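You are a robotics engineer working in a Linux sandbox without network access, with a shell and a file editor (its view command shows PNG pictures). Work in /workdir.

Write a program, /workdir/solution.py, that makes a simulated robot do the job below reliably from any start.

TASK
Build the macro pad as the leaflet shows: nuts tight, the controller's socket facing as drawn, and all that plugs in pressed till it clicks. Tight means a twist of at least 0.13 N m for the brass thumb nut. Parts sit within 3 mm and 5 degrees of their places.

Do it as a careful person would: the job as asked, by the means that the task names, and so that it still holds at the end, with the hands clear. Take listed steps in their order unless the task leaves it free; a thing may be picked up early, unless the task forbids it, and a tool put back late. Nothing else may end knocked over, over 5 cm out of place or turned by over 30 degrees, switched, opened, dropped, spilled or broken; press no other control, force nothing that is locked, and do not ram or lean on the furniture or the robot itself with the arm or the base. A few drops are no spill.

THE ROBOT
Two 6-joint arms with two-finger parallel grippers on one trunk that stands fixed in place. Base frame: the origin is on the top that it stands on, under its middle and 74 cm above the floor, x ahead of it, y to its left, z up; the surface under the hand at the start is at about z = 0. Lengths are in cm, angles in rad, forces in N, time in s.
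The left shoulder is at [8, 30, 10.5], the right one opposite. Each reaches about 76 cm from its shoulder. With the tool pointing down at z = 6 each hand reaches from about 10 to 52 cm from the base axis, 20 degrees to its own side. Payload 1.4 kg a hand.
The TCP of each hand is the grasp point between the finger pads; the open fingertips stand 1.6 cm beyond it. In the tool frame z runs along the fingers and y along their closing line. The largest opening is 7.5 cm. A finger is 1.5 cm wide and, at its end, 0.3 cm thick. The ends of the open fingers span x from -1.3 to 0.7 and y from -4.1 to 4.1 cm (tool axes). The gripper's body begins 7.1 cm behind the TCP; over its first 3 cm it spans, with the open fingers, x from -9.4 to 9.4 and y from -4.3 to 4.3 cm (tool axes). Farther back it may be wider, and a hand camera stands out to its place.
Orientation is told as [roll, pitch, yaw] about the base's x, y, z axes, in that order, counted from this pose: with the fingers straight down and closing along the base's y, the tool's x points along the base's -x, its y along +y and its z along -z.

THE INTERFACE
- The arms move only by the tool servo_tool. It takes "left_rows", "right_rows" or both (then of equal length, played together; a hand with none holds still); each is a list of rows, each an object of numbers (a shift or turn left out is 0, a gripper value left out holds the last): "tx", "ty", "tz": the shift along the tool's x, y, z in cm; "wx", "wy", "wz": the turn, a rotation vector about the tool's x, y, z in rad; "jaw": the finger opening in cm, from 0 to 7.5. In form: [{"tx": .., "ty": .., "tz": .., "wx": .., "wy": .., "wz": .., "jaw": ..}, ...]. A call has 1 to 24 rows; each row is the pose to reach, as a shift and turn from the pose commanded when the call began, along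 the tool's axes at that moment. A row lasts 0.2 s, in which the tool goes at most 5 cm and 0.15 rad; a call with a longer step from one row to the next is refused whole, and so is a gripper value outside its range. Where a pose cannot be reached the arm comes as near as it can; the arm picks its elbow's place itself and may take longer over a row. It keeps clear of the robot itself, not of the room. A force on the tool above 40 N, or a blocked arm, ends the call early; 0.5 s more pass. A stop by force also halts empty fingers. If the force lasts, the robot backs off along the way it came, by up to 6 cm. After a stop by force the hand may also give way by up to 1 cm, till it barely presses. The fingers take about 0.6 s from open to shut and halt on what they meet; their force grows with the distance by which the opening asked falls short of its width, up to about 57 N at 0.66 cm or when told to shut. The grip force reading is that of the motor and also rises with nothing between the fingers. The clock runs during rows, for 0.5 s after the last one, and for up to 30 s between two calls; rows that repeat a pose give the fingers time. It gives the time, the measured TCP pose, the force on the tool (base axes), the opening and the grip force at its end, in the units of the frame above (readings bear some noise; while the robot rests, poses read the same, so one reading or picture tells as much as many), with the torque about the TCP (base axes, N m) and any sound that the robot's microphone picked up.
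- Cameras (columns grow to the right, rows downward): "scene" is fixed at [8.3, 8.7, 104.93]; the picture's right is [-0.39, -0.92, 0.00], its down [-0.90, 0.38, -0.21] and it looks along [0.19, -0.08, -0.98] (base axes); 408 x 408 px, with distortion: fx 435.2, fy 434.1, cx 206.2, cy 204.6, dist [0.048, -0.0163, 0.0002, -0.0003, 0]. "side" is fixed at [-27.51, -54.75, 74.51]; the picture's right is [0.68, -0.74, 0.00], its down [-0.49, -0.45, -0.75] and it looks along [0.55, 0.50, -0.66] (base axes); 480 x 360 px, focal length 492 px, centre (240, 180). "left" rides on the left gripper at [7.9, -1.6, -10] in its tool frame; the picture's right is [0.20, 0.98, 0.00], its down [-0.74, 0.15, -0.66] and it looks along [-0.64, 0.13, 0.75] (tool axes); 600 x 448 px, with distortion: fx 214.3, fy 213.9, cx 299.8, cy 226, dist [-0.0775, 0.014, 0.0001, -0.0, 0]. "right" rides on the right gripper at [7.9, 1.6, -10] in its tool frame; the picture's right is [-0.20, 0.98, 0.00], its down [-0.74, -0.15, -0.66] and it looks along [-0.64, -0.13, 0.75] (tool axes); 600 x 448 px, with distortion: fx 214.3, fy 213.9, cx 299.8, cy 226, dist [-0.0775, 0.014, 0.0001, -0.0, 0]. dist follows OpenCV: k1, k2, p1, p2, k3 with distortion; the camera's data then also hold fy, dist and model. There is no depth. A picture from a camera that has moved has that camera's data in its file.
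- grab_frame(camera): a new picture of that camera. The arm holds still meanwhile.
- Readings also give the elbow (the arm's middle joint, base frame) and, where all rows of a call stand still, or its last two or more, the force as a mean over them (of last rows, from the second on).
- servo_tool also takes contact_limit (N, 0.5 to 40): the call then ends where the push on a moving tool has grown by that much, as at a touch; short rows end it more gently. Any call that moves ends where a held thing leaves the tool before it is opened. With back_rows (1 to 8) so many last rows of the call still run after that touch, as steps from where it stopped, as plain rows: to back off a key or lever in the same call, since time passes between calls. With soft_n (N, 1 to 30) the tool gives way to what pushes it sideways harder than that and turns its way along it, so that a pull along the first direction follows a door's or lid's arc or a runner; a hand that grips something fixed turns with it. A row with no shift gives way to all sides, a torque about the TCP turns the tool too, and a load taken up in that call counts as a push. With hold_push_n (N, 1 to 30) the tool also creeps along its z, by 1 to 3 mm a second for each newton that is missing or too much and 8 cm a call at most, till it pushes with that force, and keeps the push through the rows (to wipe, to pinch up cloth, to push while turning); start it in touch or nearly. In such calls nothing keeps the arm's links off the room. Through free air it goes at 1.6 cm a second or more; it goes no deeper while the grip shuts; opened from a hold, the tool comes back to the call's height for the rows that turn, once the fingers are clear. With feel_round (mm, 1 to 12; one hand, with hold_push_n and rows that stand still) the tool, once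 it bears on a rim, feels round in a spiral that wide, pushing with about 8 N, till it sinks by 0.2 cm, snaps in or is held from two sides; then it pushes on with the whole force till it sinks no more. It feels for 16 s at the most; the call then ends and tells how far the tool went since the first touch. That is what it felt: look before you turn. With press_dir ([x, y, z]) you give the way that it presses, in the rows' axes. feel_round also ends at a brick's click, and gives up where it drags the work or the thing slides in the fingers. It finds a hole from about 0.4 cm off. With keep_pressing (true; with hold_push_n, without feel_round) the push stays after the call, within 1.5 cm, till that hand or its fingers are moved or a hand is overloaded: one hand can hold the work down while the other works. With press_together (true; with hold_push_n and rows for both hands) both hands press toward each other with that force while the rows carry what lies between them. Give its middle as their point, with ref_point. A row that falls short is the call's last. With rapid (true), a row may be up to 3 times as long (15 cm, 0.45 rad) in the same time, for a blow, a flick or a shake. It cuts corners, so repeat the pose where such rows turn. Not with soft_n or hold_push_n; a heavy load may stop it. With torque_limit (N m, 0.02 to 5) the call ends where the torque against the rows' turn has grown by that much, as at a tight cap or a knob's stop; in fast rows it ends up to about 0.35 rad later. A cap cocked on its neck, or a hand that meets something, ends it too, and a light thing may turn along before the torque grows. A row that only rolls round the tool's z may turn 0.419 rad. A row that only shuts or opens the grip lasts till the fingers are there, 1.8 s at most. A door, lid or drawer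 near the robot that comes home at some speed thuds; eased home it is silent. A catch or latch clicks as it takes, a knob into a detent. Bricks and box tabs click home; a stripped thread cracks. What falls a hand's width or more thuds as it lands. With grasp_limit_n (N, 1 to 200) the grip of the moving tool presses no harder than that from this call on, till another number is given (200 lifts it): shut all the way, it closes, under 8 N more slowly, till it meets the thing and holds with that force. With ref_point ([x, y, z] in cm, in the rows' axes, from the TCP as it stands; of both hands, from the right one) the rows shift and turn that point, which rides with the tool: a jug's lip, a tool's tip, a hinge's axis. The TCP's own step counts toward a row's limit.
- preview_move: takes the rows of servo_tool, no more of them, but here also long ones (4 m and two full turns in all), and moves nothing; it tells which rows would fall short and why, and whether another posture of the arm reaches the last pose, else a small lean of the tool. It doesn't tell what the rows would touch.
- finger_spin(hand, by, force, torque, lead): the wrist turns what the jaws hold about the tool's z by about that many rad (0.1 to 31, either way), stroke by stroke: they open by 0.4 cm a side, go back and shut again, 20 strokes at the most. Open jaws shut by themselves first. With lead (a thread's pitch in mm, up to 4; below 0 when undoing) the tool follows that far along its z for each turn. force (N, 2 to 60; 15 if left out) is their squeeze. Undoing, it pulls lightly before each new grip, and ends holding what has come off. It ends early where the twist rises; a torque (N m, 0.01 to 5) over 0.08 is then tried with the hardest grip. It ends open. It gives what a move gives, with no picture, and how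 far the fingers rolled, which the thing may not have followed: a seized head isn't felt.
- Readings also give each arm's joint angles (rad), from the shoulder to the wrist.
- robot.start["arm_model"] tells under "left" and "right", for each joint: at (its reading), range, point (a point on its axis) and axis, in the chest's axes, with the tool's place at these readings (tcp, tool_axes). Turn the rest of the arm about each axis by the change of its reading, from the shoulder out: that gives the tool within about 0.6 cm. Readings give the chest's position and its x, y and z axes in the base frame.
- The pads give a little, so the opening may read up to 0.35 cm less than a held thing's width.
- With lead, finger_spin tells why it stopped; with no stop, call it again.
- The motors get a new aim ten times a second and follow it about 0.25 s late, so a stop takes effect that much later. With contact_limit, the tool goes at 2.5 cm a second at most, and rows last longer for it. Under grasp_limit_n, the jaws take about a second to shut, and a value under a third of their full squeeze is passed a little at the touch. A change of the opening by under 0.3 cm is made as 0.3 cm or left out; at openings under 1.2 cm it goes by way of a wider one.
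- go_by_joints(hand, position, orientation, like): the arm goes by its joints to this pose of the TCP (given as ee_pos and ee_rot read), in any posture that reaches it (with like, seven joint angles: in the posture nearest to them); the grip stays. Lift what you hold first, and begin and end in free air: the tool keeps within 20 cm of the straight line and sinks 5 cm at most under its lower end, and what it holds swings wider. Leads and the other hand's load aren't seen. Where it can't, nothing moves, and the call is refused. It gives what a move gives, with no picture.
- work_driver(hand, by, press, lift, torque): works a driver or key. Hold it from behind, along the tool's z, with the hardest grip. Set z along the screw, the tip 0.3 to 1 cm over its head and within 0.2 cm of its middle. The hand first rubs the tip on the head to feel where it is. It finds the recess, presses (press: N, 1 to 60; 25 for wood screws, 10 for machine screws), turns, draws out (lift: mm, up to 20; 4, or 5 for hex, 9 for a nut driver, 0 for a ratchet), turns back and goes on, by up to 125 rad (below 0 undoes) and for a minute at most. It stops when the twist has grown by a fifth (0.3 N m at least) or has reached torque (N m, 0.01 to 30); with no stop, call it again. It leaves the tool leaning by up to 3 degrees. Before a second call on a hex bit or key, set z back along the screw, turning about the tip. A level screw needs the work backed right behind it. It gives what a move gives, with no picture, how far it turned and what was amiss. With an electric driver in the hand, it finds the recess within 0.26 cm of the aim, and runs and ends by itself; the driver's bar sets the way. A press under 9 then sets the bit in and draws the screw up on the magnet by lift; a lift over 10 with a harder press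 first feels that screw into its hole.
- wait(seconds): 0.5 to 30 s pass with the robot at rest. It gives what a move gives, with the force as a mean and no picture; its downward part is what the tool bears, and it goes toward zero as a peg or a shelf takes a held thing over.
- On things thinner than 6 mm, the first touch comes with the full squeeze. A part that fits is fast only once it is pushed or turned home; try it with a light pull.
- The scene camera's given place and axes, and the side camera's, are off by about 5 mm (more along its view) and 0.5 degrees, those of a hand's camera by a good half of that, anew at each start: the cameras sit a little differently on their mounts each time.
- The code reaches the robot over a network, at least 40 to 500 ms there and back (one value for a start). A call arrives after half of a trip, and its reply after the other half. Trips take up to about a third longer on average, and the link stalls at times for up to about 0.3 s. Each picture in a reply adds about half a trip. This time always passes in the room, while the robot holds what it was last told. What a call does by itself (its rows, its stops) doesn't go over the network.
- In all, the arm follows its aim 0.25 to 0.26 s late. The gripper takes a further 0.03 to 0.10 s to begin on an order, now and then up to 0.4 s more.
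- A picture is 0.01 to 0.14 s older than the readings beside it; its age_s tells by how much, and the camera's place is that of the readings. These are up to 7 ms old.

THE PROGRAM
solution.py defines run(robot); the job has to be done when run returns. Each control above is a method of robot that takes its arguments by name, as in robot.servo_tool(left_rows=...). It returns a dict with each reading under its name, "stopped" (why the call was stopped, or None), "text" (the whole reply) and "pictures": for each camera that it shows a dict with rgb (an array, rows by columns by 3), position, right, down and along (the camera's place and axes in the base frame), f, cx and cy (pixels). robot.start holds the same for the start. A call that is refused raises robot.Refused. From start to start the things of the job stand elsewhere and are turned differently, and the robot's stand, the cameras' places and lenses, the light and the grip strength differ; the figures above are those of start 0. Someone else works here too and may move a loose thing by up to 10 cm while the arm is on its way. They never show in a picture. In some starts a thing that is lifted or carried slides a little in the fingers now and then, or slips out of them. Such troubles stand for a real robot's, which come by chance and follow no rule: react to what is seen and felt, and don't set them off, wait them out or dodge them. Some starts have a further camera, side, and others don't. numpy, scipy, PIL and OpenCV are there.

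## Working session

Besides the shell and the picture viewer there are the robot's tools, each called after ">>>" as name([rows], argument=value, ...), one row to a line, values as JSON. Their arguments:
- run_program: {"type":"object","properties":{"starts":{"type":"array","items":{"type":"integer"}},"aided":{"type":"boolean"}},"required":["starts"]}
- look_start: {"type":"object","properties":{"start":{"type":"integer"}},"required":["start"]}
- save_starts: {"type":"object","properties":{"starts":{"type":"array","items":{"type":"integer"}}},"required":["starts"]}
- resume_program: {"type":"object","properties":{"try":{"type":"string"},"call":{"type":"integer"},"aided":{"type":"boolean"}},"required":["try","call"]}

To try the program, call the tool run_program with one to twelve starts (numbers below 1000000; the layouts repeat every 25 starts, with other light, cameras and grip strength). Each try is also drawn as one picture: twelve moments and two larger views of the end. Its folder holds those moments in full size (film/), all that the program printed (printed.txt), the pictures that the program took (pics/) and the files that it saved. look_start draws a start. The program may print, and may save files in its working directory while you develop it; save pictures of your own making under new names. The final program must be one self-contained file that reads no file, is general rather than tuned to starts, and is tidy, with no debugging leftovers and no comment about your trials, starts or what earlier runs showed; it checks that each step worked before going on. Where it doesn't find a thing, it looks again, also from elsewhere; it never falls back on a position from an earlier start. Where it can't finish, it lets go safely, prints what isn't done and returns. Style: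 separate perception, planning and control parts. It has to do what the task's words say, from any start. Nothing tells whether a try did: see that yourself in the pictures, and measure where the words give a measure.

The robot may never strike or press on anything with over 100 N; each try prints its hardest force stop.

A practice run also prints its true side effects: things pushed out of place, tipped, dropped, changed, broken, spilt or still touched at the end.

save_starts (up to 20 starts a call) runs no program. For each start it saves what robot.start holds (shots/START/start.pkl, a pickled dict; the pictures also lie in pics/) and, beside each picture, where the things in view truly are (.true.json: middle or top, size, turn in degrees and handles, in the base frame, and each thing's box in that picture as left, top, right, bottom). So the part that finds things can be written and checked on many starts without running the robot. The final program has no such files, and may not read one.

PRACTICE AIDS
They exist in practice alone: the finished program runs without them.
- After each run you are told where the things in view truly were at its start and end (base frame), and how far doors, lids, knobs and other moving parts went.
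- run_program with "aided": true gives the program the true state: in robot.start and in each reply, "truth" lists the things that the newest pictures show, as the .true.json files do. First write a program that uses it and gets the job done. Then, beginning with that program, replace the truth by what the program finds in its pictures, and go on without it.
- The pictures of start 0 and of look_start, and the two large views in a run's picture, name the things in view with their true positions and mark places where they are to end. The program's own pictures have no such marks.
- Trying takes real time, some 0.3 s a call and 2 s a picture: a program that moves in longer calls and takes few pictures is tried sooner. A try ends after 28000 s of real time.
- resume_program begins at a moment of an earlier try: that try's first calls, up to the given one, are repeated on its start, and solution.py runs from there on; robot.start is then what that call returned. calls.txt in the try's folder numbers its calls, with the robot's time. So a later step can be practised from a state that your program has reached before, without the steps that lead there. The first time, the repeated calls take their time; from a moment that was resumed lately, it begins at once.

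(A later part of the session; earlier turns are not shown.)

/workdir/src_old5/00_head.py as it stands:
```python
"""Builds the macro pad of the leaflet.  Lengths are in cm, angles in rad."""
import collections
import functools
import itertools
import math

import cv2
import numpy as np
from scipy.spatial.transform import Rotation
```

```bash
cd /workdir; cat src/00_head.py src/10_geometry.py src/20_kinematics.py src/25_kit.py
```

```text
"""Builds the macro pad of the leaflet.  Lengths are in cm, angles in rad."""
import collections
import copy
import functools
import itertools
import math

import cv2
import numpy as np
from scipy.spatial.transform import Rotation

# ================================================================ geometry

UP = np.array([0.0, 0.0, 1.0])
TOOL_DOWN = np.diag([-1.0, 1.0, -1.0])


def norm(v):
    return math.sqrt(np.dot(v, v))


def cross(a, b):
    return np.array([a[1] * b[2] - a[2] * b[1], a[2] * b[0] - a[0] * b[2], a[0] * b[1] - a[1] * b[0]])


def unit(v):
    return v / np.maximum(np.linalg.norm(v, axis=-1, keepdims=True), 1e-12)


def rotation(vector):
    return cv2.Rodrigues(np.asarray(vector, float))[0]


def turn_vector(matrix):
    return Rotation.from_matrix(matrix[:3, :3]).as_rotvec()


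def pose(rot=np.eye(3), shift=(0, 0, 0)):
    out = np.eye(4)
    out[:3, :3], out[:3, 3] = rot, shift
    return out


def shifted(x=0.0, y=0.0, z=0.0):
    return pose(shift=(x, y, z))


def flat_pose(x=0.0, y=0.0, z=0.0, yaw=0.0):
    return pose(rotation(UP * yaw), (x, y, z))


def twisted(twist):
    """The pose given by a shift and a rotation vector."""
    return pose(rotation(twist[3:]), twist[:3])


def twist_of(frame):
    return np.r_[frame[:3, 3], turn_vector(frame)]


def inverse(frame):
    return pose(frame[:3, :3].T, -frame[:3, :3].T @ frame[:3, 3])


def adjoint(frame):
    """Takes a small motion (shift, turn) from a frame's axes to its parent's."""
    turn, out = frame[:3, :3], np.zeros((6, 6))
    out[:3, :3] = out[3:, 3:] = turn
    out[:3, 3:] = np.cross(frame[:3, 3], turn.T).T
    return out


def carry(frame, points):
    return np.asarray(points, float) @ frame[:3, :3].T + frame[:3, 3]


def distance(first, second):
    """How far apart two poses are, seen from above."""
    return norm(first[:2, 3] - second[:2, 3])


def yaw_of(frame):
    return math.atan2(frame[1, 0], frame[0, 0])


def tilt_of(frame):
    return math.acos(np.clip(frame[2, 2], -1, 1))


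def wrapped(angle, period=2 * math.pi):
    return (angle + period / 2) % period - period / 2


def tool_pose(position, yaw=0.0, pitch=0.0):
    return pose(rotation(UP * yaw) @ rotation([0, pitch, 0]) @ TOOL_DOWN, position)


def hand_yaw(hand):
    return math.atan2(-hand[0, 1], hand[1, 1])


def levelled(frame, height):
    return flat_pose(frame[0, 3], frame[1, 3], height, yaw_of(frame))


def spiral(inner, outer, turns):
    """24 level shifts that wind out from one radius to another and come back to the middle."""
    radii, angles = np.r_[np.linspace(inner, outer, 22), 0, 0], np.linspace(0, 2 * math.pi * turns, 24)
    return np.c_[radii * np.cos(angles), radii * np.sin(angles), 0 * radii]


def blend(start, end, share):
    """The pose a share of the way from one pose to another."""
    turn = rotation(share * turn_vector(start[:3, :3].T @ end[:3, :3]))
    return pose(start[:3, :3] @ turn, start[:3, 3] + share * (end[:3, 3] - start[:3, 3]))


# ================================================================ arm model

JOINTS = [0, 1, 3, 4, 5, 6]      # the third of the seven readings is a dummy


def angle_about(axis, start, end):
    start, end = start - axis * (axis @ start), end - axis * (axis @ end)
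    return math.atan2(axis @ cross(start, end), start @ end)


class Chain:
    """Forward and inverse kinematics of one arm as its motors tell them."""

    def __init__(self, model, chest):
        self.rest = np.array(model["at"])[JOINTS]
        self.limits = np.array(model["range"])[JOINTS]
        self.axes = unit(np.array(model["axis"])[JOINTS])
        self.points = np.array(model["point"])[JOINTS] + chest
        axes = Rotation.from_matrix(np.array(model["tool_axes"]).T).as_matrix()
        self.tool = pose(axes, np.array(model["tcp"]) + chest)
        self.wrist = self.points[5] + self.axes[5] * (self.axes[5] @ (self.points[4] - self.points[5]))
        self.foot = self.points[0][:2]

    def forward(self, joints):
        """The tool's pose, and each joint's axis and a point on it."""
        frame, axes, points = np.eye(4), [], []
        for axis, point, angle in zip(self.axes, self.points, joints - self.rest):
            axes.append(frame[:3, :3] @ axis)
            points.append(carry(frame, point))
            turn = rotation(axis * angle)
            frame = frame @ pose(turn, point - turn @ point)
        return frame @ self.tool, np.array(axes), np.array(points)

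    def solve(self, target, stretch=False):
        """The elbow-up joint angles for a tool pose, limits aside; if it is too far, None or a stretched arm."""
        swing, hinge, _, _, nod, roll = self.axes
        base, shoulder, elbow, knuckle = self.points[:4]
        motion = target @ inverse(self.tool)
        wrist = carry(motion, self.wrist)
        q1 = angle_about(swing, self.wrist - base, wrist - base)
        back = rotation(-q1 * swing)
        wrist, turn = base + back @ (wrist - base), back @ motion[:3, :3]
        side = hinge @ cross(nod, roll)
        q5 = (math.asin(np.clip(hinge @ turn @ roll, -1, 1)) - math.asin(hinge @ roll)) * np.sign(side)
        pitch = angle_about(hinge, rotation(q5 * nod) @ roll, turn @ roll)
        q6 = angle_about(roll, nod, rotation(-q5 * nod) @ rotation(-pitch * hinge) @ turn @ nod)
        span = wrist + rotation(pitch * hinge) @ (knuckle - self.wrist) - shoulder
        upper, fore = elbow - shoulder, knuckle - elbow
        cosine = (span @ span - upper @ upper - fore @ fore) / (2 * norm(upper) * norm(fore))
        if abs(cosine) > 1 and not stretch:
            return None
        q3 = math.acos(np.clip(cosine, -1, 1)) - angle_about(hinge, upper, fore)
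        q2 = angle_about(hinge, upper + rotation(q3 * hinge) @ fore, span)
        joints = self.rest + [q1, q2, q3, pitch - q2 - q3, q5, q6]
        joints[[0, 5]] = wrapped(joints[[0, 5]])
        return joints

    def slack(self, joints):
        """How far each joint is from the nearer end of its range."""
        return np.minimum(joints - self.limits[:, 0], self.limits[:, 1] - joints)


class Body:
    """Where a hand and its camera truly are: the motors' readings with the errors found in pictures.

    The errors are, six numbers each: the readings' origin, the joints' zeros, the joints' sag and
    the camera's mount.
    """

    SPREAD = np.r_[[1.5] * 3, [0.02] * 3, [0.02] * 3, 0.06, 0.04, 0.05, [0.005] * 6, [0.05] * 3, [0.005] * 3]
    MASSES = (1.0, 1.0, 0.5, 0.9)     # upper arm, forearm, wrist, hand (kg, roughly)

    def __init__(self, side, start):
        self.side = side
        self.chain = Chain(start["arm_model"][side], np.array(start["chest position"]))
        picture = start["pictures"][side]
        axes = Rotation.from_matrix(np.c_[picture["right"], picture["down"], picture["along"]])
        self.mount = inverse(read_pose(start, side)) @ pose(axes.as_matrix(), picture["position"])
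        self.errors = np.zeros(len(self.SPREAD))

    def loads(self, joints):
        """The weight's torque on each joint (N m)."""
        tool, axes, points = self.chain.forward(joints)
        middles = [(points[1] + points[2]) / 2, (points[2] + points[3]) / 2, points[4], carry(tool, [-3, 0, -10])]
        torques = np.zeros(6)
        for last, middle, mass in zip((1, 2, 4, 5), middles, self.MASSES):
            torques[:last + 1] += (np.cross(middle - points, -UP * mass * 0.098) * axes).sum(1)[:last + 1]
        return torques

    def _origin(self):
        foot = shifted(*self.chain.foot)
        return foot @ twisted(self.errors[:6]) @ inverse(foot)

    def camera_in_hand(self):
        return twisted(self.errors[18:]) @ self.mount

    def joints(self, reading):
        """The true joint angles at a reading of the tool's pose."""
        joints = self.chain.solve(self._origin() @ reading, stretch=True)
        return joints + self.errors[6:12] + self.errors[12:18] * self.loads(joints)

    def hand(self, reading):
        """The hand's true pose at a reading of the tool's pose."""
        return self.chain.forward(self.joints(reading))[0]

    def reading_for(self, hand):
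        """What the tool's pose reads when the hand has this true pose."""
        joints = self.chain.solve(hand, stretch=True) - self.errors[6:12]
        unloaded = joints - self.errors[12:18] * self.loads(joints)
        unloaded = joints - self.errors[12:18] * self.loads(unloaded)
        return inverse(self._origin()) @ self.chain.forward(unloaded)[0]

    def slack(self, joints):
        """How far each joint is from the nearer end of its range, truly or by its reading."""
        return np.minimum(self.chain.slack(joints), self.chain.slack(joints - self.errors[6:12]))

    def posture(self, hand, least_slack=0.04):
        """The true joint angles for a pose of the hand; None if it is out of reach."""
        joints = self.chain.solve(hand)
        return joints if joints is not None and self.slack(joints).min() > least_slack else None

    def leaning(self, hand, most=0.9):
        """The pose with the fingers leant outward as little as is needed to reach it; None if that won't do."""
        outward = unit(hand[:2, 3] - self.chain.foot)
        for lean in np.arange(0, most + 0.01, 0.05):
            leant = pose(rotation(lean * np.array([outward[1], -outward[0], 0])) @ hand[:3, :3], hand[:3, 3])
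            if self.posture(leant, 0.02) is not None:
                return leant
        return None

    def arm_balls(self, joints):
        """Balls (x, y, z, radius) that fill the arm from its foot to its forearm."""
        _, _, points = self.chain.forward(joints)
        foot = np.r_[self.chain.foot, 3.0]
        links = ((foot, points[1], 3, 4.4), (points[1], points[2], 8, 3.8), (points[2], points[3], 8, 3.8))
        return np.array([np.r_[a + (b - a) * share, radius] for a, b, count, radius in links
                         for share in np.linspace(0, 1, count)])

    def hand_balls(self, joints):
        """Balls that fill the wrist, the gripper's body and the camera."""
        tool, _, points = self.chain.forward(joints)
        lens, motor = self.mount[:3, 3], points[4] + 2.0 * unit(points[4] - carry(tool, [-4.4, 0, -16.6]))
        local = [(x, y, -8.7, 2.0) for x in (-7.6, -4.4, -1.2) for y in (-3, 0, 3)] + [(-4.4, 0, z, 3.6) for z in (-12, -16)]
        local += [(*(lens + [0.3, 0, -0.8]), 2.0), (4, lens[1], -12.5, 1.6), (1, lens[1], -14, 1.6)]
        local = np.array(local, float)
        local[:, :3] = carry(tool, local[:, :3])
        return np.vstack([local, np.r_[points[4], 4.2], np.r_[motor, 3.6], np.r_[points[3], 4.2], np.r_[(points[3] + points[4]) / 2, 4.2]])

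    def error_twists(self, reading):
        """How each error moves the camera: one column each, a shift at the origin and a turn."""
        joints = self.joints(reading)
        tool, axes, points = self.chain.forward(joints)
        hinges = np.vstack([np.cross(points, axes).T, axes.T])
        return np.hstack([adjoint(shifted(*self.chain.foot)), hinges, hinges * self.loads(joints), adjoint(tool)])


def read_pose(reply, side):
    turn = Rotation.from_euler("xyz", reply[side + "_ee_rot"]).as_matrix()
    return pose(turn @ TOOL_DOWN, reply[side + "_ee_pos"])


# ================================================================ the kit, as the leaflet draws it

# The pad's axes: u runs from the controller to the knob, the USB socket faces +v, z is up.
HALF_LENGTH, HALF_WIDTH = 10.0, 2.8
POST_U, POST_TOP, PAD_TOP = 8.8, 3.2, 3.8
STICK_TOP = 1.2
CONTROLLER_U, KNOB_U = -5.8, 5.4
KEY_U = {"red": -3.25, "yellow": -1.35, "green": 0.55, "blue": 2.45}

# Colours, as ranges of brightness, warmth and greenness (see tones).
SHADES = {
    "grey": ((-1.0, 0.45), (0.11, 0.24), (-0.05, 0.03)),
    "white": ((0.05, 1.2), (0.14, 0.33), (-0.04, 0.04)),
    "cork": ((-0.6, 0.4), (0.62, 0.95), (0.0, 0.11)),
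    "orange": ((-0.6, 0.4), (1.0, 1.9), (-0.1, 0.14)),
    "board": ((-1.3, 0.4), (-0.3, 0.25), (0.17, 1.0)),
    "black": ((-3.0, -0.85), (-0.2, 0.35), (-0.12, 0.1)),
    "neutral": ((-3.0, 2.0), (0.12, 0.3), (-0.13, 0.04)),
    "glare": ((0.6, 2.0), (0.15, 1.2), (-0.05, 0.3)),
    "red": ((-1.3, 0.8), (0.55, 1.7), (-0.7, -0.15)),
    "yellow": ((-1.2, 0.9), (0.6, 1.7), (0.15, 0.6)),
    "green": ((-1.4, 0.6), (-0.15, 0.25), (0.22, 0.8)),
    "blue": ((-1.4, 0.5), (-1.3, -0.25), (-0.16, 0.08)),
    "sheen": ((-1.4, 0.9), (-1.3, -0.17), (-0.16, 0.06)),
    "purple": ((-1.5, 0.3), (-0.2, 0.17), (-0.6, -0.13)),
}
NEUTRAL = np.array([0.0, 0.1, 0.0])      # between the table and what has no colour


def rim_samples(u, v, half_u, half_v, corner, inward=False):
    """Points (u, v) along a rounded rectangle, each with the direction that leads off the plate."""
    rows = []
    for quarter in range(4):
        angle = quarter * math.pi / 2
        out, along = np.array([math.cos(angle), math.sin(angle)]), np.array([-math.sin(angle), math.cos(angle)])
        deep, long = (half_u, half_v) if quarter % 2 == 0 else (half_v, half_u)
        straight = long - max(corner, 0.25)
        if straight > 0.1:
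            rows += [np.r_[out * deep + along * t, out] for t in np.linspace(-straight, straight, int(5 * straight) + 2)]
        for turn in (0.39, 1.18) if corner > 0.2 else ():
            slant = out * math.cos(turn) + along * math.sin(turn)
            rows.append(np.r_[out * (deep - corner) + along * (long - corner) + slant * corner, slant])
    return (np.array(rows) + [u, v, 0, 0]) * ([1, 1, -1, -1] if inward else 1)


def slab(half_u, half_v, *heights, u=0.0, v=0.0):
    return np.array([(u + a * half_u, v + b * half_v, z) for z in heights for a in (-1, 1) for b in (-1, 1)])


def disc(radius, *heights):
    return np.array([(radius * math.cos(a), radius * math.sin(a), z) for z in heights
                     for a in np.linspace(0, 2 * math.pi, 24, endpoint=False)])


class Plate:
    """A layer of the pad.  Its frame's origin is the middle of its top."""

    half_sizes = np.array([HALF_LENGTH, HALF_WIDTH])
    balls = np.array([(u, v, 0, 1.2) for u in np.linspace(-9, 9, 7) for v in (-1.8, 1.8)])

    def __init__(self, name, shade, thickness, windows=(), fittings=(), telltales=(), holed=True):
        self.name, self.shades, self.thickness = name, (shade,), thickness
        self.windows = list(windows)                     # u, half length, half width
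        self.fittings = list(fittings)                   # the same and a height, for things that stand on it
        self.telltales = np.array(telltales)             # points that have its shade only if it is turned end for end
        self.turns = 1 if len(telltales) else 2          # in how many ways it looks the same
        self.rest = thickness                            # its frame's height on the table
        self.corners = slab(HALF_LENGTH + 0.1, HALF_WIDTH + 0.1, 0, -thickness)
        rims = [rim_samples(0, 0, HALF_LENGTH, HALF_WIDTH, 0.6)]
        rims += [rim_samples(u, 0, half_u, half_v, 0, True) for u, half_u, half_v in windows]
        rims += [rim_samples(u, 0, 0.3, 0.3, 0.3, True) for u in (-POST_U, POST_U) if holed]
        samples = np.vstack(rims)
        self.points, self.normals = (np.c_[samples[:, i:i + 2], np.zeros(len(samples))] for i in (0, 2))
        self.vague = 1.0 + (np.abs(np.abs(samples[:, 0]) - POST_U) + np.abs(samples[:, 1]) < 0.5)

    def outline(self, seen, rough):
        """Points on the rims; for each, the way off the plate in the picture, its flank's width and its vagueness."""
        pixels = seen(self.points)
        along = unit(seen(self.points + 0.02 * np.cross(UP, self.normals)) - pixels)
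        across = np.c_[-along[:, 1], along[:, 0]]
        outward = ((seen(self.points + 0.02 * self.normals) - pixels) * across).sum(1) / 0.02
        across *= np.sign(outward)[:, None]
        flank = np.maximum(((seen(self.points - UP * self.thickness) - pixels) * across).sum(1), 0)
        points = self.points - np.outer(flank > 0, UP) * self.thickness * (1.0 if rough else 0.5)
        return [values[np.abs(outward) > 2.5] for values in (points, across, flank, self.vague)]

    def covers(self, u, v):
        """Whether the plate's top is at these places."""
        inside = (np.abs(u) < HALF_LENGTH) & (np.abs(v) < HALF_WIDTH)
        for middle, half_u, half_v, *_ in self.windows + self.fittings:
            inside &= (np.abs(u - middle) > half_u) | (np.abs(v) > half_v)
        return inside

    def relief(self, local, margin):
        """How far above its frame's plane it reaches within a margin of these points."""
        return np.max([height * (np.abs(local[..., 0] - u) < half_u + margin) * (np.abs(local[..., 1]) < half_v + margin)
                       for u, half_u, half_v, height in self.fittings] + [0 * local[..., 0]], 0)


BASE = Plate("base", "grey", 0.89, fittings=[(u, 0.3, 0.3, POST_TOP - 0.89) for u in (-POST_U, POST_U)], holed=False)
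CORK = Plate("cork sheet", "cork", 0.2)
BOARD = Plate("circuit board", "board", 0.16, fittings=[(CONTROLLER_U, 0.85, 1.6, 0.5), (KNOB_U, 0.6, 0.6, 2.0)],
              telltales=np.vstack([slab(0.15, 0.3, 0.6, u=KNOB_U + 0.2), slab(0.4, 1.45, 0.35, u=CONTROLLER_U)]))
SPACER = Plate("spacer", "white", 0.2, [(0, 7.15, 2.0)])
SWITCH_PLATE = Plate("switch plate", "white", 0.3,
                     [(CONTROLLER_U, 1.0, 1.8), (KNOB_U, 0.75, 0.75)] + [(u, 0.7, 0.7) for u in KEY_U.values()],
                     telltales=np.vstack([slab(0.4, 1.25, 0, u=CONTROLLER_U), slab(0.05, 0.3, 0, u=-3.55)]))
TOP_FRAME = Plate("top frame", "orange", 0.3, [(0, 7.15, 2.0)])
LAYERS = (BASE, CORK, BOARD, SPACER, SWITCH_PLATE, TOP_FRAME)
LAYER_TOP = dict(zip(LAYERS, np.cumsum([plate.thickness for plate in LAYERS])))
HALF_TURN = flat_pose(yaw=math.pi)


class Part:
    """A small part.  Its frame's origin is the middle of its foot; its axes are the pad's once it is in place."""

    def __init__(self, name, shades, turns, body, trim=(), share=0.4, least=0.55):
        self.name, self.shades = name, shades      # its own shade, then others that it shows
        self.share = share                         # the least part of it that has its own shade
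        self.least = least                         # the least score at which something counts as this part
        self.turns = turns                         # in how many ways it looks the same; 0 if it is round
        self.corners = np.vstack(body)
        self.trim = trim                           # solids on the body that have another colour
        self.half_sizes, self.rest, self.top = self.corners[:, :2].max(0), 0.0, self.corners[:, 2].max()
        self.balls = np.array([(0, 0, 0.8, 1.0)])

    def relief(self, local, margin):
        return self.top

    def outline(self, seen, rough):
        """The same as a plate's, along the part's silhouette."""
        pixels = seen(self.corners)
        loop = cv2.convexHull(pixels.astype(np.float32), returnPoints=False)[:, 0]
        loop = np.r_[loop, loop[0]]
        edges = np.diff(pixels[loop], axis=0)
        arc = np.r_[0, np.cumsum(np.linalg.norm(edges, axis=1))]
        places = (np.arange(40) + 0.5) * arc[-1] / 40
        points = np.stack([np.interp(places, arc, values) for values in self.corners[loop].T], 1)
        along = unit(edges)[np.clip(np.searchsorted(arc, places) - 1, 0, len(edges) - 1)]
        return points, np.c_[along[:, 1], -along[:, 0]], np.zeros(40), np.ones(40)


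NUT = Part("nut", ("yellow", "glare"), 0, [disc(0.87, 0.3, 1.23), disc(0.8, 1.3)], [disc(0.2, 1.3)], share=0.05)
KNOB = Part("knob", ("black", "neutral"), 0, [disc(1.0, 0, 1.48), disc(0.9, 1.58)], share=0.2, least=0.7)
CONTROLLER = Part("controller", ("blue", "sheen"), 1, [slab(0.9, 1.7, 0.64, 0.8)],
                  [slab(0.42, 0.33, 0.8, 1.1, v=1.45)] + [slab(0.06, 0.8, 0.8, 1.2, u=u) for u in (-0.42, 0.42)]
                  + [slab(0.48, 0.06, 0.8, 1.2, v=v) for v in (-0.74, 0.74)], share=0.1, least=0.4)
DISPLAY = Part("display", ("purple", "neutral", "black"), 2, [slab(0.74, 1.49, 0.57, 0.72), slab(0.62, 1.3, 0.98)], share=0.12, least=0.65)
SWITCHES = {colour: Part(colour + " switch", (colour,), 4, [slab(0.775, 0.775, 0.47, 0.57), slab(0.71, 0.71, 0.92),
                                                            slab(0.59, 0.59, 1.12)], [disc(0.17, 1.12, 1.5)])
            for colour in KEY_U}
CAPS = {colour: Part(colour + " keycap", (colour,), 4, [slab(0.875, 0.875, 0), slab(0.835, 0.835, 0.5),
                                                        slab(0.655, 0.655, 1.08)], [disc(0.38, 1.08)]) for colour in KEY_U}
PARTS = (NUT, KNOB, CONTROLLER, DISPLAY, *SWITCHES.values(), *CAPS.values())


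class Seat:
    """Where a small part goes."""

    def __init__(self, part, layer, u, height, rim, mouth):
        self.part, self.layer = part, layer      # the layer that carries it
        self.place = np.array([u, 0.0, height])
        self.rim = rim                           # how much higher the part stands if it misses the seat
        self.drop = rim - mouth                  # how far it sinks from there once it has found it


NUT_SEATS = [Seat(NUT, BASE, u, 2.05, 1.15, 0.53) for u in (-POST_U, POST_U)]
PLUG_SEATS = ([Seat(CONTROLLER, BOARD, CONTROLLER_U, 1.25, 0.5, 0.14), Seat(DISPLAY, BOARD, CONTROLLER_U, 2.05, 0.38, 0.16)]
              + [Seat(SWITCHES[colour], SWITCH_PLATE, u, 1.25, 0.5, 0.14) for colour, u in KEY_U.items()]
              + [Seat(CAPS[colour], SWITCH_PLATE, u, 2.42, 0.33, 0.13) for colour, u in KEY_U.items()]
              + [Seat(KNOB, BOARD, KNOB_U, 2.2, 1.05, 0.1)])


def turned_like(thing, frame, other):
    """Of the poses in which a thing looks as it does in the one given, the nearest to another."""
    gap = wrapped(yaw_of(other) - yaw_of(frame))
    return frame @ flat_pose(yaw=gap - wrapped(gap, 2 * math.pi / thing.turns) if thing.turns else gap)
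```

```bash
cd /workdir; cat src/50_room.py src/55_grasps.py
```

```text
# ================================================================ planning: ways through the air

# The trunk between the arms, as balls (x, y, z, radius).
MAST = np.array([(0, 0, 0, 6.2), (0, 0, 3.5, 6.2), (0, 0, 8, 4.8), (0, 0, 12, 3.8)]
                + [(-0.25 * (z - 12), 0, z, 3.4) for z in range(16, 50, 4)], float)
BENCH_GAPS = (2.6, 4.4)           # from the table's right edge to the bench beside it: at the near end, and farther on
BENCH_PIPE = (3.7, 8.3, 1.1)      # a pipe along the bench: gap, z, radius
LEAFLET_SLOPE = 1.08
CRUISE = 8.6          # the grasp point's height between places
DETOURS = ((), (30.0,), (22.0,), (26.0, 0.8), (32.0, 0.4), (20.0, 0.4))      # inner radius, fan
NO_LOAD = np.zeros((0, 4))


def ball_gaps(first, second):
    return np.linalg.norm(first[:, None, :3] - second[:, :3], axis=-1) - first[:, None, 3] - second[:, 3]


def carry_balls(frame, balls):
    return np.c_[carry(frame, balls[:, :3]), balls[:, 3]]


def finger_balls(opening):
    slices = ((0, 0.2, 1.0, 0.6), (-0.7, 0.3, -0.5, 1.3), (-1.2, 0.6, -2.5, 1.7), (-3, 0.8, -4, 1.8),
              (-0.8, 1.0, -5.5, 1.7), (-4.6, 1.0, -5.7, 1.7))
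    return np.array([(x, side * (opening / 2 + y), z, radius) for x, y, z, radius in slices for side in (-1, 1)])


class Room:
    """What the arms have to keep clear of."""

    def __init__(self, scene):
        self.scene = scene

    def margin(self, balls):
        """The least gap between these balls and the furniture, the leaflets and the trunk."""
        x, y, z, radius = balls.T
        beyond = self.scene.table_end - y
        gaps = [np.interp(x, (10, 14), BENCH_GAPS) - beyond - radius, ball_gaps(balls, MAST),
                np.hypot(BENCH_PIPE[0] - beyond, BENCH_PIPE[1] - z) - BENCH_PIPE[2] - radius]
        if x.max() > 35:
            feet, places = self.scene.leaflets.T[:, :, None]
            front = (feet - x) * math.sin(LEAFLET_SLOPE) + z * math.cos(LEAFLET_SLOPE)
            gaps.append(np.hypot(np.maximum(front, 0), np.maximum(np.abs(y - places) - 1, 0)) - radius)
        return min(gap.min() for gap in gaps)

    def headroom(self, balls):
        """The least gap between these balls and the things on the table."""
        low = balls[balls[:, 2] - balls[:, 3] < 6]
        return (low[:, 2] - low[:, 3] - np.maximum(self.scene.heights(low[:, :3], 1.5), 1.2)).min() if len(low) else math.inf

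    def clearance(self, body, hand, opening=WIDE_OPEN, load=NO_LOAD, others=NO_LOAD):
        """The least gap of an arm with its hand at this pose to the room, to itself and to other balls."""
        joints = body.posture(hand, 0.015)
        if joints is None:
            return -math.inf
        links, gripper = body.arm_balls(joints), body.hand_balls(joints)
        moving = np.vstack([gripper[:-2], carry_balls(hand, np.vstack([finger_balls(opening), load]))])
        whole = np.vstack([moving, gripper[-2:], links[11:]])
        return min(self.margin(whole), self.headroom(gripper), ball_gaps(moving, links[:10]).min() - 0.2,
                   ball_gaps(whole, others).min(initial=99) - 1.0)

    def above(self, body, hand, height, *bulk):
        """A pose over another at about this height: straight above it if that is clear, else a little aside."""
        def worth(option):
            return min(self.clearance(body, option, *bulk), 1.5) - 0.15 * distance(option, hand) - 0.3 * max(height - option[2, 3], 0)

        straight = raised(body, hand, height)
        if worth(straight) > 1.0:
            return straight
        aside = [raised(body, shifted(*shift) @ hand, height) for reach in (2.5, 5.0) for shift in disc(reach, 0)[::3]]
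        return max([straight] + aside, key=worth)

    def parking(self, body):
        """Where a hand waits."""
        for bearing in np.sign(body.chain.foot[1]) * np.radians([45, 30, 15, 0]):
            hand = tool_pose([*(body.chain.foot + 22 * np.array([math.cos(bearing), math.sin(bearing)])), 11], bearing)
            if self.clearance(body, hand) > 3.5:
                break
        return hand


def raised(body, hand, height):
    """The pose above another at this height; where the arm can't get there, as high as it can."""
    for level in np.arange(height, hand[2, 3], -1.0):
        higher = body.leaning(shifted(z=level - hand[2, 3]) @ hand, 0.2)
        if higher is not None:
            return higher
    return hand


def sweep(body, start, end, inner=None, fan=math.pi):
    """Poses from one pose to another round the arm's foot, by way of an inner radius within a fan if one is given."""
    def polar(hand):
        away = hand[:2, 3] - body.chain.foot
        bearing = math.atan2(away[1], away[0])
        return np.array([norm(away), bearing, hand[2, 3], wrapped(hand_yaw(hand) - bearing)])

    marks = [polar(start), polar(end)]
    leans = [pose(rotation(-UP * hand_yaw(hand)) @ hand[:3, :3]) for hand in (start, end)]
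    if inner is not None:
        marks[1:1] = [np.r_[inner, np.clip(mark[1], -fan, fan), max(mark[2], CRUISE), mark[3]] for mark in marks]
    legs = [max(math.hypot(b[0] - a[0], (b[1] - a[1]) * max(a[0], b[0]), b[2] - a[2]) / 4.0,
                abs(b[1] + b[3] - a[1] - a[3]) / 0.135, abs(b[3] - a[3]) / 0.2, 1e-3) for a, b in zip(marks, marks[1:])]
    count = math.ceil(max(sum(legs), norm(turn_vector(inverse(leans[0]) @ leans[1])) / 0.1))
    stations, path = np.cumsum([0] + legs) / sum(legs), []
    for share in np.arange(1, count) / count:
        reach, bearing, height, turn = (np.interp(share, stations, values) for values in np.array(marks).T)
        spot = body.chain.foot + reach * np.array([math.cos(bearing), math.sin(bearing)])
        hand = flat_pose(*spot, height, bearing + turn) @ blend(*leans, share)
        leant = body.leaning(hand)
        path.append(hand if leant is None else leant)
    return path + [end]


def route(room, body, start, goal, opening=WIDE_OPEN, load=NO_LOAD, others=NO_LOAD):
    """Poses that lead up from the start, across and down to the goal; None if no way is clear."""
    def clear(hand):
        return room.clearance(body, hand, opening, load, others)

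    def sag(hand):
        return CRUISE - 3.6 - carry(hand, load[:, :3])[:, 2].min(initial=99)

    if clear(goal) < -0.5:
        return None
    first, last = (room.above(body, hand, CRUISE, opening, load, others) for hand in (start, goal))
    wanted, least = min(2.0, clear(first), clear(last)) - 0.4, min(0.0, clear(first), clear(last)) - 0.3
    ways = []
    for detour in DETOURS:
        path = sweep(body, first, last, *detour)
        gap = min(clear(hand) for hand in path)
        lack = max(wanted - gap, max(map(sag, path)) - max(sag(first), sag(last), 0))
        if gap > least and lack < 1.6:
            ways.append((lack, [first] + path + [goal]))
            if lack <= 0:
                break
    return min(ways, key=lambda way: way[0], default=(0, None))[1]


class Survey:
    """Chooses the places to look from, so that the table is seen twice and from many postures."""

    GOOD = 4.5      # pixels per cm
    LEAST_GAIN = {"left": 4, "right": 14}      # cells

    def __init__(self, room, lens, variant, near=None):
        self.room, self.lens, self.variant, self.grid = room, lens, variant, Grid(2.0)
        self.points = self.grid.points(0.5)
        x, y = self.grid.x, self.grid.y
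        wanted = (x > 1) & (x < 54) & (y < min(28, room.scene.kit_end)) if near is None else np.hypot(x - near[0, 3], y - near[1, 3]) < 13
        wanted &= np.hypot(x, y) > 7
        self.wanted = {"left": wanted & (y > -6), "right": wanted & (y < 8)}
        self.seen = np.zeros(self.grid.shape)
        self.candidates, self.rolls = {}, {"left": [], "right": []}

    def concerns(self, body):
        return self.wanted[body.side].sum() > 20

    def _cover(self, camera, clear):
        pixels = self.lens.project(carry(inverse(camera), self.points))
        steep = camera[2, 3] / np.linalg.norm(self.points - camera[:3, 3], axis=-1)
        return clear(pixels) & (level_sharpness(self.lens, camera, self.points) * steep > self.GOOD)

    def add(self, view):
        self.rolls[view.body.side].append(view.body.joints(view.reading)[5])
        self.seen += self._cover(view.camera, lambda pixels: view.shows(pixels, 12))

    def _prepare(self, body):
        free = cv2.erode(beside_gripper(self.lens, body, WIDE_OPEN), np.ones((25, 25)), borderValue=0)
        found = []
        for reach, bearing, turn, pitch in itertools.product(
                (17, 25, 33, 39), np.radians(np.arange(-100, 101, 20) + 7 * self.variant % 20), (-1.7, -0.85, 0, 0.85, 1.7), (0.25, 0)):
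            spot = body.chain.foot + reach * np.array([math.cos(bearing), math.sin(bearing)])
            hand = tool_pose([*spot, 11.5], bearing + turn, pitch)
            joints = body.posture(hand, 0.06)
            if joints is not None:
                cover = self._cover(hand @ body.camera_in_hand(),
                                    lambda pixels: sample(free, pixels, cv2.INTER_NEAREST, cv2.BORDER_CONSTANT) > 0)
                found.append((hand, joints, cover))
        return found

    def next_way(self, body, start, others):
        """The way to the pose that shows most of the wanted cells still unseen; None if none is worth it."""
        if body.side not in self.candidates:
            self.candidates[body.side] = self._prepare(body)
        need = np.select([self.seen == 0, self.seen == 1], [1.0, 0.3]) * self.wanted[body.side]
        need *= self.grid.y > self.room.scene.table_end
        options, here = self.candidates[body.side], body.chain.solve(start, stretch=True)
        gains = np.array([need[cover].sum() for _, _, cover in options])
        effort = np.array([1 + 0.12 * np.abs(joints - here).max()
                           + 0.3 * (np.abs(self.rolls[body.side] - joints[5]) < 0.6).sum() for _, joints, _ in options])
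        for index in np.argsort(-gains / effort):
            hand = options[index][0]
            if gains[index] >= self.LEAST_GAIN[body.side] and self.room.clearance(body, hand, others=others) > 3.5:
                way = route(self.room, body, start, hand, others=others)
                if way is not None:
                    del options[index]
                    return way
        return None


# ================================================================ planning: grasps

HARDEST = 200.0
PLATE_GRIP = 15.0
PLATE_BITE = 0.5          # how far the fingertips reach past the middle of a plate's edge, if the table lets them
NUT_OPENING = 3.2
ALONG, ACROSS = (0.0, math.pi), (math.pi / 2, -math.pi / 2)      # the hand's yaws at which its fingers close along v, along u
PITCHES = (0.0, -0.2, 0.2, -0.4, 0.4, -0.55, 0.55, -0.7, 0.7)

# For fitting a part: how high over its foot the fingertips end, and the hand's yaws that leave the fingers room on the pad.
FITTING = {NUT: (0.4, ()), KNOB: (0.5, ALONG), CONTROLLER: (0.8, ACROSS), DISPLAY: (0.45, ALONG + ACROSS),
           **{part: (0.78, ALONG) for part in SWITCHES.values()}, **{part: (0.4, ALONG) for part in CAPS.values()}}


class Grasp:
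    """A way to hold a thing."""

    def __init__(self, tips, yaw, pitch, width, gap, cost, force=HARDEST, fitting=True, touching=False, first=None):
        self.hand = tool_pose(tips, yaw, pitch) @ shifted(z=-FINGERTIP)      # in the thing's frame
        self.yaw, self.cost, self.force = yaw, cost + 3 * abs(pitch), force
        self.width, self.opening = width, width + gap
        self.fitting = fitting        # whether the thing can be built in as it is held
        self.touching = touching      # whether the fingertips are set on something before they shut
        self.first = first or self    # a wider grasp that first squares the thing up between the fingers

    def sweep(self):
        """Points in the hand's frame that the fingers' ends take up as they come down open and shut."""
        across = (self.width / 2 + 0.35, self.opening / 2 + 0.1, self.opening / 2 + 0.45)
        along = ((-0.6, 1.4), (0, 1.4), (0.65, 1.4), (-1.2, 0.7), (0.7, 0.7), (-2.4, -0.7), (-0.8, -0.7), (0.7, -0.7), (-3.3, -1.8))
        return np.array([(x, side * y, z) for x, z in along for y in across for side in (-1, 1)])


def fingertips(opening):
    return np.vstack([finger_corners(opening, side)[:4] for side in (-1, 1)])


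def plate_grasps(plate, frame, floor):
    """Ways to take a plate: by its long edges, and the circuit board also by its encoder.

    The floor tells how high what lies under the plate is at some points.
    """
    grasps, heavy = [], plate is BASE
    for yaw, pitch, u in itertools.product(ALONG, PITCHES, (0, -1, 1) if heavy else (0, -1.6, 1.6, -3.2, 3.2, -4.8, 4.8)):
        tips = np.array([u, 0, -plate.thickness / 2]) + PLATE_BITE * tool_pose([0, 0, 0], yaw, pitch)[:3, 2]
        grasps.append(Grasp(tips, yaw, pitch, 2 * HALF_WIDTH - 0.05, 1.25, (1.0 if heavy else 0.3) * abs(u), HARDEST if heavy else PLATE_GRIP))
    tips = np.array([[carry(frame @ grasp.hand, fingertips(opening)) for opening in (grasp.opening, grasp.width)] for grasp in grasps])
    for grasp, (opened, shut) in zip(grasps, (tips[..., 2] - floor(tips)).min(-1)):
        rise = max(-opened, -shut, 0)
        grasp.hand = shifted(z=rise / frame[2, 2]) @ grasp.hand
        grasp.touching = opened + rise < 0.15
        grasp.cost += (2 if grasp.touching else 9) * rise + 4 * (rise > PLATE_BITE + 0.05)
    if plate is BOARD:
        grasps += [Grasp([KNOB_U, 0, 0.17 + 0.4 * abs(pitch)], yaw, pitch, 1.15, 1.2, 0.8)
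                   for yaw in ALONG + ACROSS for pitch in (0, -0.2, 0.2, -0.4)]
    return grasps


@functools.cache
def part_grasps(part):
    """Ways to take a small part: upright ones with which it can be fitted, and any with which it can be moved."""
    grasps, tips = [], [0, 0, FITTING[part][0]]
    for yaw in ALONG + ACROSS if part.turns else np.arange(-5, 7) * math.pi / 6:
        width = 2 * part.half_sizes[0 if yaw in ACROSS else 1] - 0.12
        if part is not CONTROLLER:
            grasps.append(Grasp(tips, yaw, 0, width, 1.0, 0))
        elif yaw in ACROSS:      # by the header on its board
            grasps.append(Grasp(tips, yaw, 0, 0.89, 0.5, 0, touching=True, first=Grasp([0, 0, 0.35], yaw, 0, width, 1.0, 0, PLATE_GRIP)))
        grasps += [Grasp([0, 0, 0.3 + 0.55 * abs(pitch)], yaw, pitch, width, 1.1, 0.3 * width, fitting=False) for pitch in PITCHES]
    return grasps


# ================================================================ planning: moves

Move = collections.namedtuple("Move", "cost body grasp target")


class Planner:
    """Chooses the arm, the grasp and the place for each move.

    Where a thing may go is given as its landings: a function of an arm's body and a grasp that lists (cost, pose).
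    """

    def __init__(self, room, bodies):
        self.room, self.scene, self.bodies = room, room.scene, bodies
        self.tried = []      # poses in which a hand has gone for something
        self.shunned = []    # poses in which a hand could not put something down

    def others(self):
        """For each arm's body, the balls of the other arm as it waits."""
        postures = {body: body.posture(self.room.parking(body), 0) for body in self.bodies}
        return {body: np.vstack([other.arm_balls(postures[other]), other.hand_balls(postures[other])])
                for body, other in zip(self.bodies, self.bodies[::-1])}

    def strain(self, body, hand, opening, load=NO_LOAD):
        """The cost of working with the hand in this pose and just above it; infinite where that can't be done."""
        gap = self.room.clearance(body, hand, opening, load, self.others[body])
        if gap > 0.1:
            gap = min(gap, self.room.clearance(body, shifted(z=3.5) @ hand, opening, load, self.others[body]))
        if gap <= 0.1:
            return math.inf
        slack = min(body.slack(body.posture(place, 0)).min() for place in (hand, shifted(z=3.5) @ hand))
        return 1.5 * max(1.5 - gap, 0) + 4 * max(0.2 - slack, 0) if slack > 0.04 else math.inf

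    def obstruction(self, thing, frame, grasps):
        """For each grasp on a thing at this pose, the cost of what is or may be in the fingers' way."""
        points = np.array([carry(frame @ grasp.hand, grasp.sweep()) for grasp in grasps])
        struck = (points[..., 2] < self.scene.heights(points, 0.15, (thing,))) & (points[..., 2] > 0)
        unsure = (points[..., 2] < 1.8) & ~self.scene.vacant(points)
        strange = unsure & (points[..., 2] < STICK_TOP + 0.1) & self.scene.occupied(points, thing, frame)
        return 0.05 * unsure.sum(1) + 0.35 * strange.sum(1) + 3.0 * struck.any(1) + 0.5 * struck.sum(1)

    def repetition(self, hand):
        """The cost of going for something as a hand has before: with the fingers at the same spots, or in the same pose."""
        near = [old for old in self.tried if distance(hand, old) < 0.8 and abs(hand[:3, 1] @ old[:3, 1]) > 0.9]
        return sum(0.8 + 0.8 * (norm(turn_vector(inverse(hand) @ old)) < 0.15) for old in near)

    def moves(self, thing, frame, landings):
        """All the ways to take a thing at this pose to one of its landings."""
        def floor(points):
            tops = self.scene.heights(points, 0.1, (thing,) + PARTS)
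            return tops * (tops < points[..., 2] + PLATE_BITE + 0.3)

        for grasp in plate_grasps(thing, frame, floor) if thing in LAYERS else part_grasps(thing):
            for body in self.bodies:
                if body.posture(frame @ grasp.hand) is not None:
                    cost, target = min(landings(body, grasp), key=lambda landing: landing[0], default=(math.inf, None))
                    if cost < math.inf:
                        cost += grasp.cost + self.strain(body, frame @ grasp.first.hand, grasp.first.opening)
                    if cost < math.inf:
                        yield Move(cost, body, grasp, target)

    def ranked(self, thing, frame, landings):
        """Those moves, the safest first."""
        moves = list(self.moves(thing, frame, landings))
        if not moves:
            return []
        costs = self.obstruction(thing, frame, [move.grasp.first for move in moves])
        costs += [self.repetition(frame @ move.grasp.hand) for move in moves]
        return sorted((move._replace(cost=move.cost + cost) for move, cost in zip(moves, costs)), key=lambda move: move.cost)

    def viewpoints(self, body, lens, opening, thing, held, hand):
        """Poses near one over the pad from which the camera sees the pad past the plate in the hand, the best first."""
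        plate, pad, load = self.scene.top, self.scene.pad, carry_balls(held, thing.balls)
        points = carry(self.scene.marks[plate].frame, plate.points)
        sides = ((plate.normals[:, 1] > 0.9, 25), (plate.normals[:, 1] < -0.9, 25), (np.abs(plate.normals[:, 0]) > 0.9, 8))
        free = cv2.erode(beside_gripper(lens, body, opening, carry(held, thing.corners)), np.ones((17, 17)), borderValue=0)
        back, options = pad[:3, 0] * np.sign(pad[:3, 0] @ hand[:3, 0]), []
        for along, across in itertools.product((2.5, 5.0, 0.0), (6.5, -6.5, 8.0, -8.0, 5.0, -5.0)):
            spot = raised(body, shifted(*along * back + across * pad[:3, 1]) @ hand, 7.5)
            gap, camera = self.room.clearance(body, spot, opening, load, self.others[body]), spot @ body.camera_in_hand()
            if gap > 0 and carry(spot, load[:, :3])[:, 2].min() > PAD_TOP + 0.8:
                shown = sample(free, lens.project(carry(inverse(camera), points)), cv2.INTER_NEAREST, cv2.BORDER_CONSTANT)
                worth = shown * np.minimum(level_sharpness(lens, camera, points) / 10, 1) ** 2
                options.append((sum(min(worth[side].sum() / enough, 1) for side, enough in sides)
                                + 0.3 * min(gap, 1.5) - 0.03 * distance(spot, hand), spot))
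        return [spot for _, spot in sorted(options, key=lambda option: -option[0])]

    def stack_landings(self, plate, pad):
        """A plate's poses on the stack, in the pad's frame."""
        def landings(body, grasp):
            for turn in (np.eye(4), HALF_TURN)[:plate.turns]:
                target = shifted(z=LAYER_TOP[plate]) @ turn
                hand = pad @ target @ grasp.hand
                cost = self.strain(body, shifted(z=0.7) @ hand, grasp.opening)
                if cost < math.inf:
                    points = carry(shifted(z=0.4) @ hand, grasp.sweep())
                    yield cost + 3.0 * (points[:, 2] < self.scene.heights(points, 0.15, (plate, self.scene.top, BASE))).any(), target
        return landings

    def stroke(self, body, seat, pad):
        """The least and the greatest yaw between which a hand can turn a nut."""
        place = carry(pad, seat.place + [0, 0, 0.5 + FINGERTIP])
        away = place[:2] - body.chain.foot
        yaws = math.atan2(away[1], away[0]) + np.arange(-1.95, 2.0, 0.15)
        easy = [self.strain(body, tool_pose(place, yaw), NUT_OPENING) < 1.4 for yaw in yaws]
        runs = [[yaw for yaw, _ in run] for good, run in itertools.groupby(zip(yaws, easy), lambda pair: pair[1]) if good]
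        run = max(runs, key=len, default=[0.0])
        spare = max(run[-1] - run[0] - 2.9, 0) / 2
        return run[0] + spare, run[-1] - spare

    def approaches(self, body, seat, pad):
        """The yaws on the pad at which a hand can serve a seat, each with its cost."""
        if seat.part is NUT:
            low, high = self.stroke(body, seat, pad)
            return [(4 / (high - low) - 1.3, high - yaw_of(pad))] if high - low > 1.4 else []
        tips = seat.place + [0, 0, FITTING[seat.part][0] + FINGERTIP]
        costs = [(self.strain(body, pad @ tool_pose(tips, yaw), 3.5), yaw) for yaw in FITTING[seat.part][1]]
        return [(cost + 0.3 * (yaw != 0), yaw) for cost, yaw in costs if cost < math.inf]

    def seat_landings(self, seat, pad):
        """A small part's poses in its seat, in the pad's frame."""
        approaches, turns = {body: self.approaches(body, seat, pad) for body in self.bodies}, seat.part.turns

        def landings(body, grasp):
            return [(cost, flat_pose(*seat.place, yaw - grasp.yaw)) for cost, yaw in approaches[body]
                    if grasp.fitting and (turns == 0 or abs(wrapped(yaw - grasp.yaw, 2 * math.pi / turns)) < 0.1)]
        return landings

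    def hardship(self, pad):
        """The cost of the worst seat of a pad that stands here."""
        worst = 0.0
        for seat in NUT_SEATS + [PLUG_SEATS[i] for i in (0, 2, 5, -1)]:
            costs = [cost for body in self.bodies for cost, _ in self.approaches(body, seat, pad)]
            worst = max(worst, min(costs, default=math.inf))
            if worst == math.inf:
                break
        return worst

    def pad_on(self, base):
        """The pad's frame on a base at this pose, turned the way that is less work."""
        def work(pad):
            jobs = [(plate, self.stack_landings(plate, pad)) for plate in (BOARD, SWITCH_PLATE)]
            jobs.append((CONTROLLER, self.seat_landings(PLUG_SEATS[0], pad)))
            known = [(thing, self.scene.whereabouts(thing), landings) for thing, landings in jobs]
            return self.hardship(pad) + sum(min([move.cost for move in self.moves(*job)] + [4.0 if job[0] in LAYERS else 1.5])
                                            for job in known if job[1] is not None)
        return min((levelled(base, 0), levelled(base, 0) @ HALF_TURN), key=work)

    def free_places(self, thing, frame, margin):
        """Poses on the table with bare table all round, the handiest first."""
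        grid = Grid(1.0, (0, 48), (self.scene.table_end, self.scene.kit_end))
        points = grid.points(0.7)
        free = self.scene.vacant(points) | over(thing, frame, points, 1.0)[0] & (frame[2, 3] < thing.rest + 0.3)
        free = (free & (self.scene.heights(points, 0.5, (thing,) if thing in LAYERS else ()) == 0)).astype(np.uint8)
        reach = np.min([np.abs(np.linalg.norm(points[..., :2] - body.chain.foot, axis=-1) - 28) for body in self.bodies], 0)
        costs = 0.05 * np.maximum(reach - 5, 0) + 0.04 * np.linalg.norm(points[..., :2] - frame[:2, 3], axis=-1)
        costs += 0.15 * np.maximum(18 - np.hypot(grid.x, grid.y), 0) + 0.1 * np.maximum(self.scene.table_end + 12 - grid.y, 0)
        window, places = Grid(1.0, (-13, 14), (-13, 14)).points(0), []
        for turn in np.arange(-11, 13) * math.pi / 12 if thing in LAYERS else np.arange(-5, 7) * math.pi / 6:
            yaw = yaw_of(frame) + turn
            footprint = over(thing, flat_pose(yaw=yaw), window, margin)[0].astype(np.uint8)
            cells = np.argwhere(cv2.erode(free, footprint, borderValue=0))
            places += [(costs[i, j] + 0.1 * abs(turn), i, j, yaw) for i, j in cells if thing in LAYERS or i % 2 == j % 2 == 0]
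        return [flat_pose(grid.x[i, j], grid.y[i, j], thing.rest, yaw) for _, i, j, yaw in sorted(places)]

    def shelves(self, thing):
        """A plate's poses on top of the loose plates that are needed after it."""
        later = LAYERS[LAYERS.index(thing) + 1:] if thing in LAYERS[1:] else ()
        return [mark.frame @ shifted(z=thing.thickness) @ turn for plate, mark in self.scene.marks.items() for turn in (np.eye(4), HALF_TURN)
                if plate in later and not plate.fittings and tilt_of(mark.frame) < 0.03 and self.scene.lying_on(plate) is None]

    def onto_table(self, thing, frame, holds, useful):
        """The first of these moves that can end on a free place of the table that is useful; None if none can."""
        roomy, tight = (self.free_places(thing, frame, margin) for margin in ((1.6, 1.0) if thing in LAYERS else (2.6, 1.8)))
        for most, places in ((1.0, roomy), (1.0, tight), (1.0, self.shelves(thing)), (2.2, roomy + tight)):
            for target in places:
                for move in holds:
                    hand, load = target @ move.grasp.hand, carry_balls(inverse(move.grasp.hand), thing.balls)
                    if all(distance(hand, old) > 5 for old in self.shunned) and self.strain(move.body, hand, move.grasp.opening, load) < most:
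                        if useful(target):
                            return move._replace(target=target)
                        break
        return None

    def aside(self, thing, frame, useful):
        """A move that puts a thing on a free place of the table that is useful; None if there is none."""
        moves = self.ranked(thing, frame, lambda body, grasp: [(0.0, None)])
        holds = [move for body in self.bodies for move in [move for move in moves if move.body is body][:2]]
        return self.onto_table(thing, frame, [move for move in moves if any(move is hold for hold in holds)
                                              and move.cost < moves[0].cost + 2.5], useful)

    def leads_to(self, thing, landings):
        """Tells of a place whether a thing can be taken from there straight to one of its landings."""
        return lambda place: any(move.cost < 1.5 for move in self.moves(thing, place, landings))

    def inward(self, thing, frame):
        """A move that brings a thing nearer to where both hands reach; None if there is none."""
        return self.aside(thing, frame, lambda place: abs(place[1, 3]) < abs(frame[1, 3]) - 4 and 18 < place[0, 3] < 36)

    def next_move(self, thing, frame, landings):
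        """The next move on a thing's way to one of its landings, and whether it is the last."""
        moves = self.ranked(thing, frame, landings)
        if moves and moves[0].cost < 3.2:
            return moves[0], True
        relay = self.aside(thing, frame, self.leads_to(thing, landings))
        if moves and (relay is None or relay.cost + 1.5 > moves[0].cost):
            return moves[0], True
        return relay or self.inward(thing, frame), False

    def clearing(self, plate, frame):
        """A move that gets a plate out of the way; None if there is none."""
        handy = self.scene.top and self.aside(plate, frame, self.leads_to(plate, self.stack_landings(plate, self.scene.pad)))
        return handy or self.aside(plate, frame, lambda place: True)

    def resiting(self, base):
        """A move that brings the base to where the hands can work better; None if it had best stay."""
        def hardship(place):
            return min(self.hardship(levelled(place, 0) @ turn) for turn in (np.eye(4), HALF_TURN))

        here = hardship(base) if tilt_of(base) < 0.035 and base[2, 3] < BASE.rest + 0.3 else math.inf
        if here < 1.5:
            return None
        move = self.aside(BASE, base, lambda place: self.hardship(levelled(place, 0)) < 0.8)
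        return move if move or here < math.inf else self.aside(BASE, base, lambda place: hardship(place) < math.inf)


class SeatSearch:
    """Where a seat may be, given the places at which the part has not sunk into it."""

    def __init__(self, middle):
        span = np.arange(-0.6, 0.61, 0.03)
        self.places = np.stack(np.meshgrid(span, span), -1) + middle
        square = span ** 2 + span[:, None] ** 2
        self.chance = sum(np.exp(-square / (2 * spread ** 2)) / spread ** 2 for spread in (0.08, 0.18))

    def missed(self, place):
        self.chance *= 1 - 0.85 * np.exp(-(np.linalg.norm(self.places - place, axis=-1) / 0.1) ** 4)

    def best(self):
        return self.places.reshape(-1, 2)[cv2.GaussianBlur(self.chance, (0, 0), 2.5).argmax()]
```

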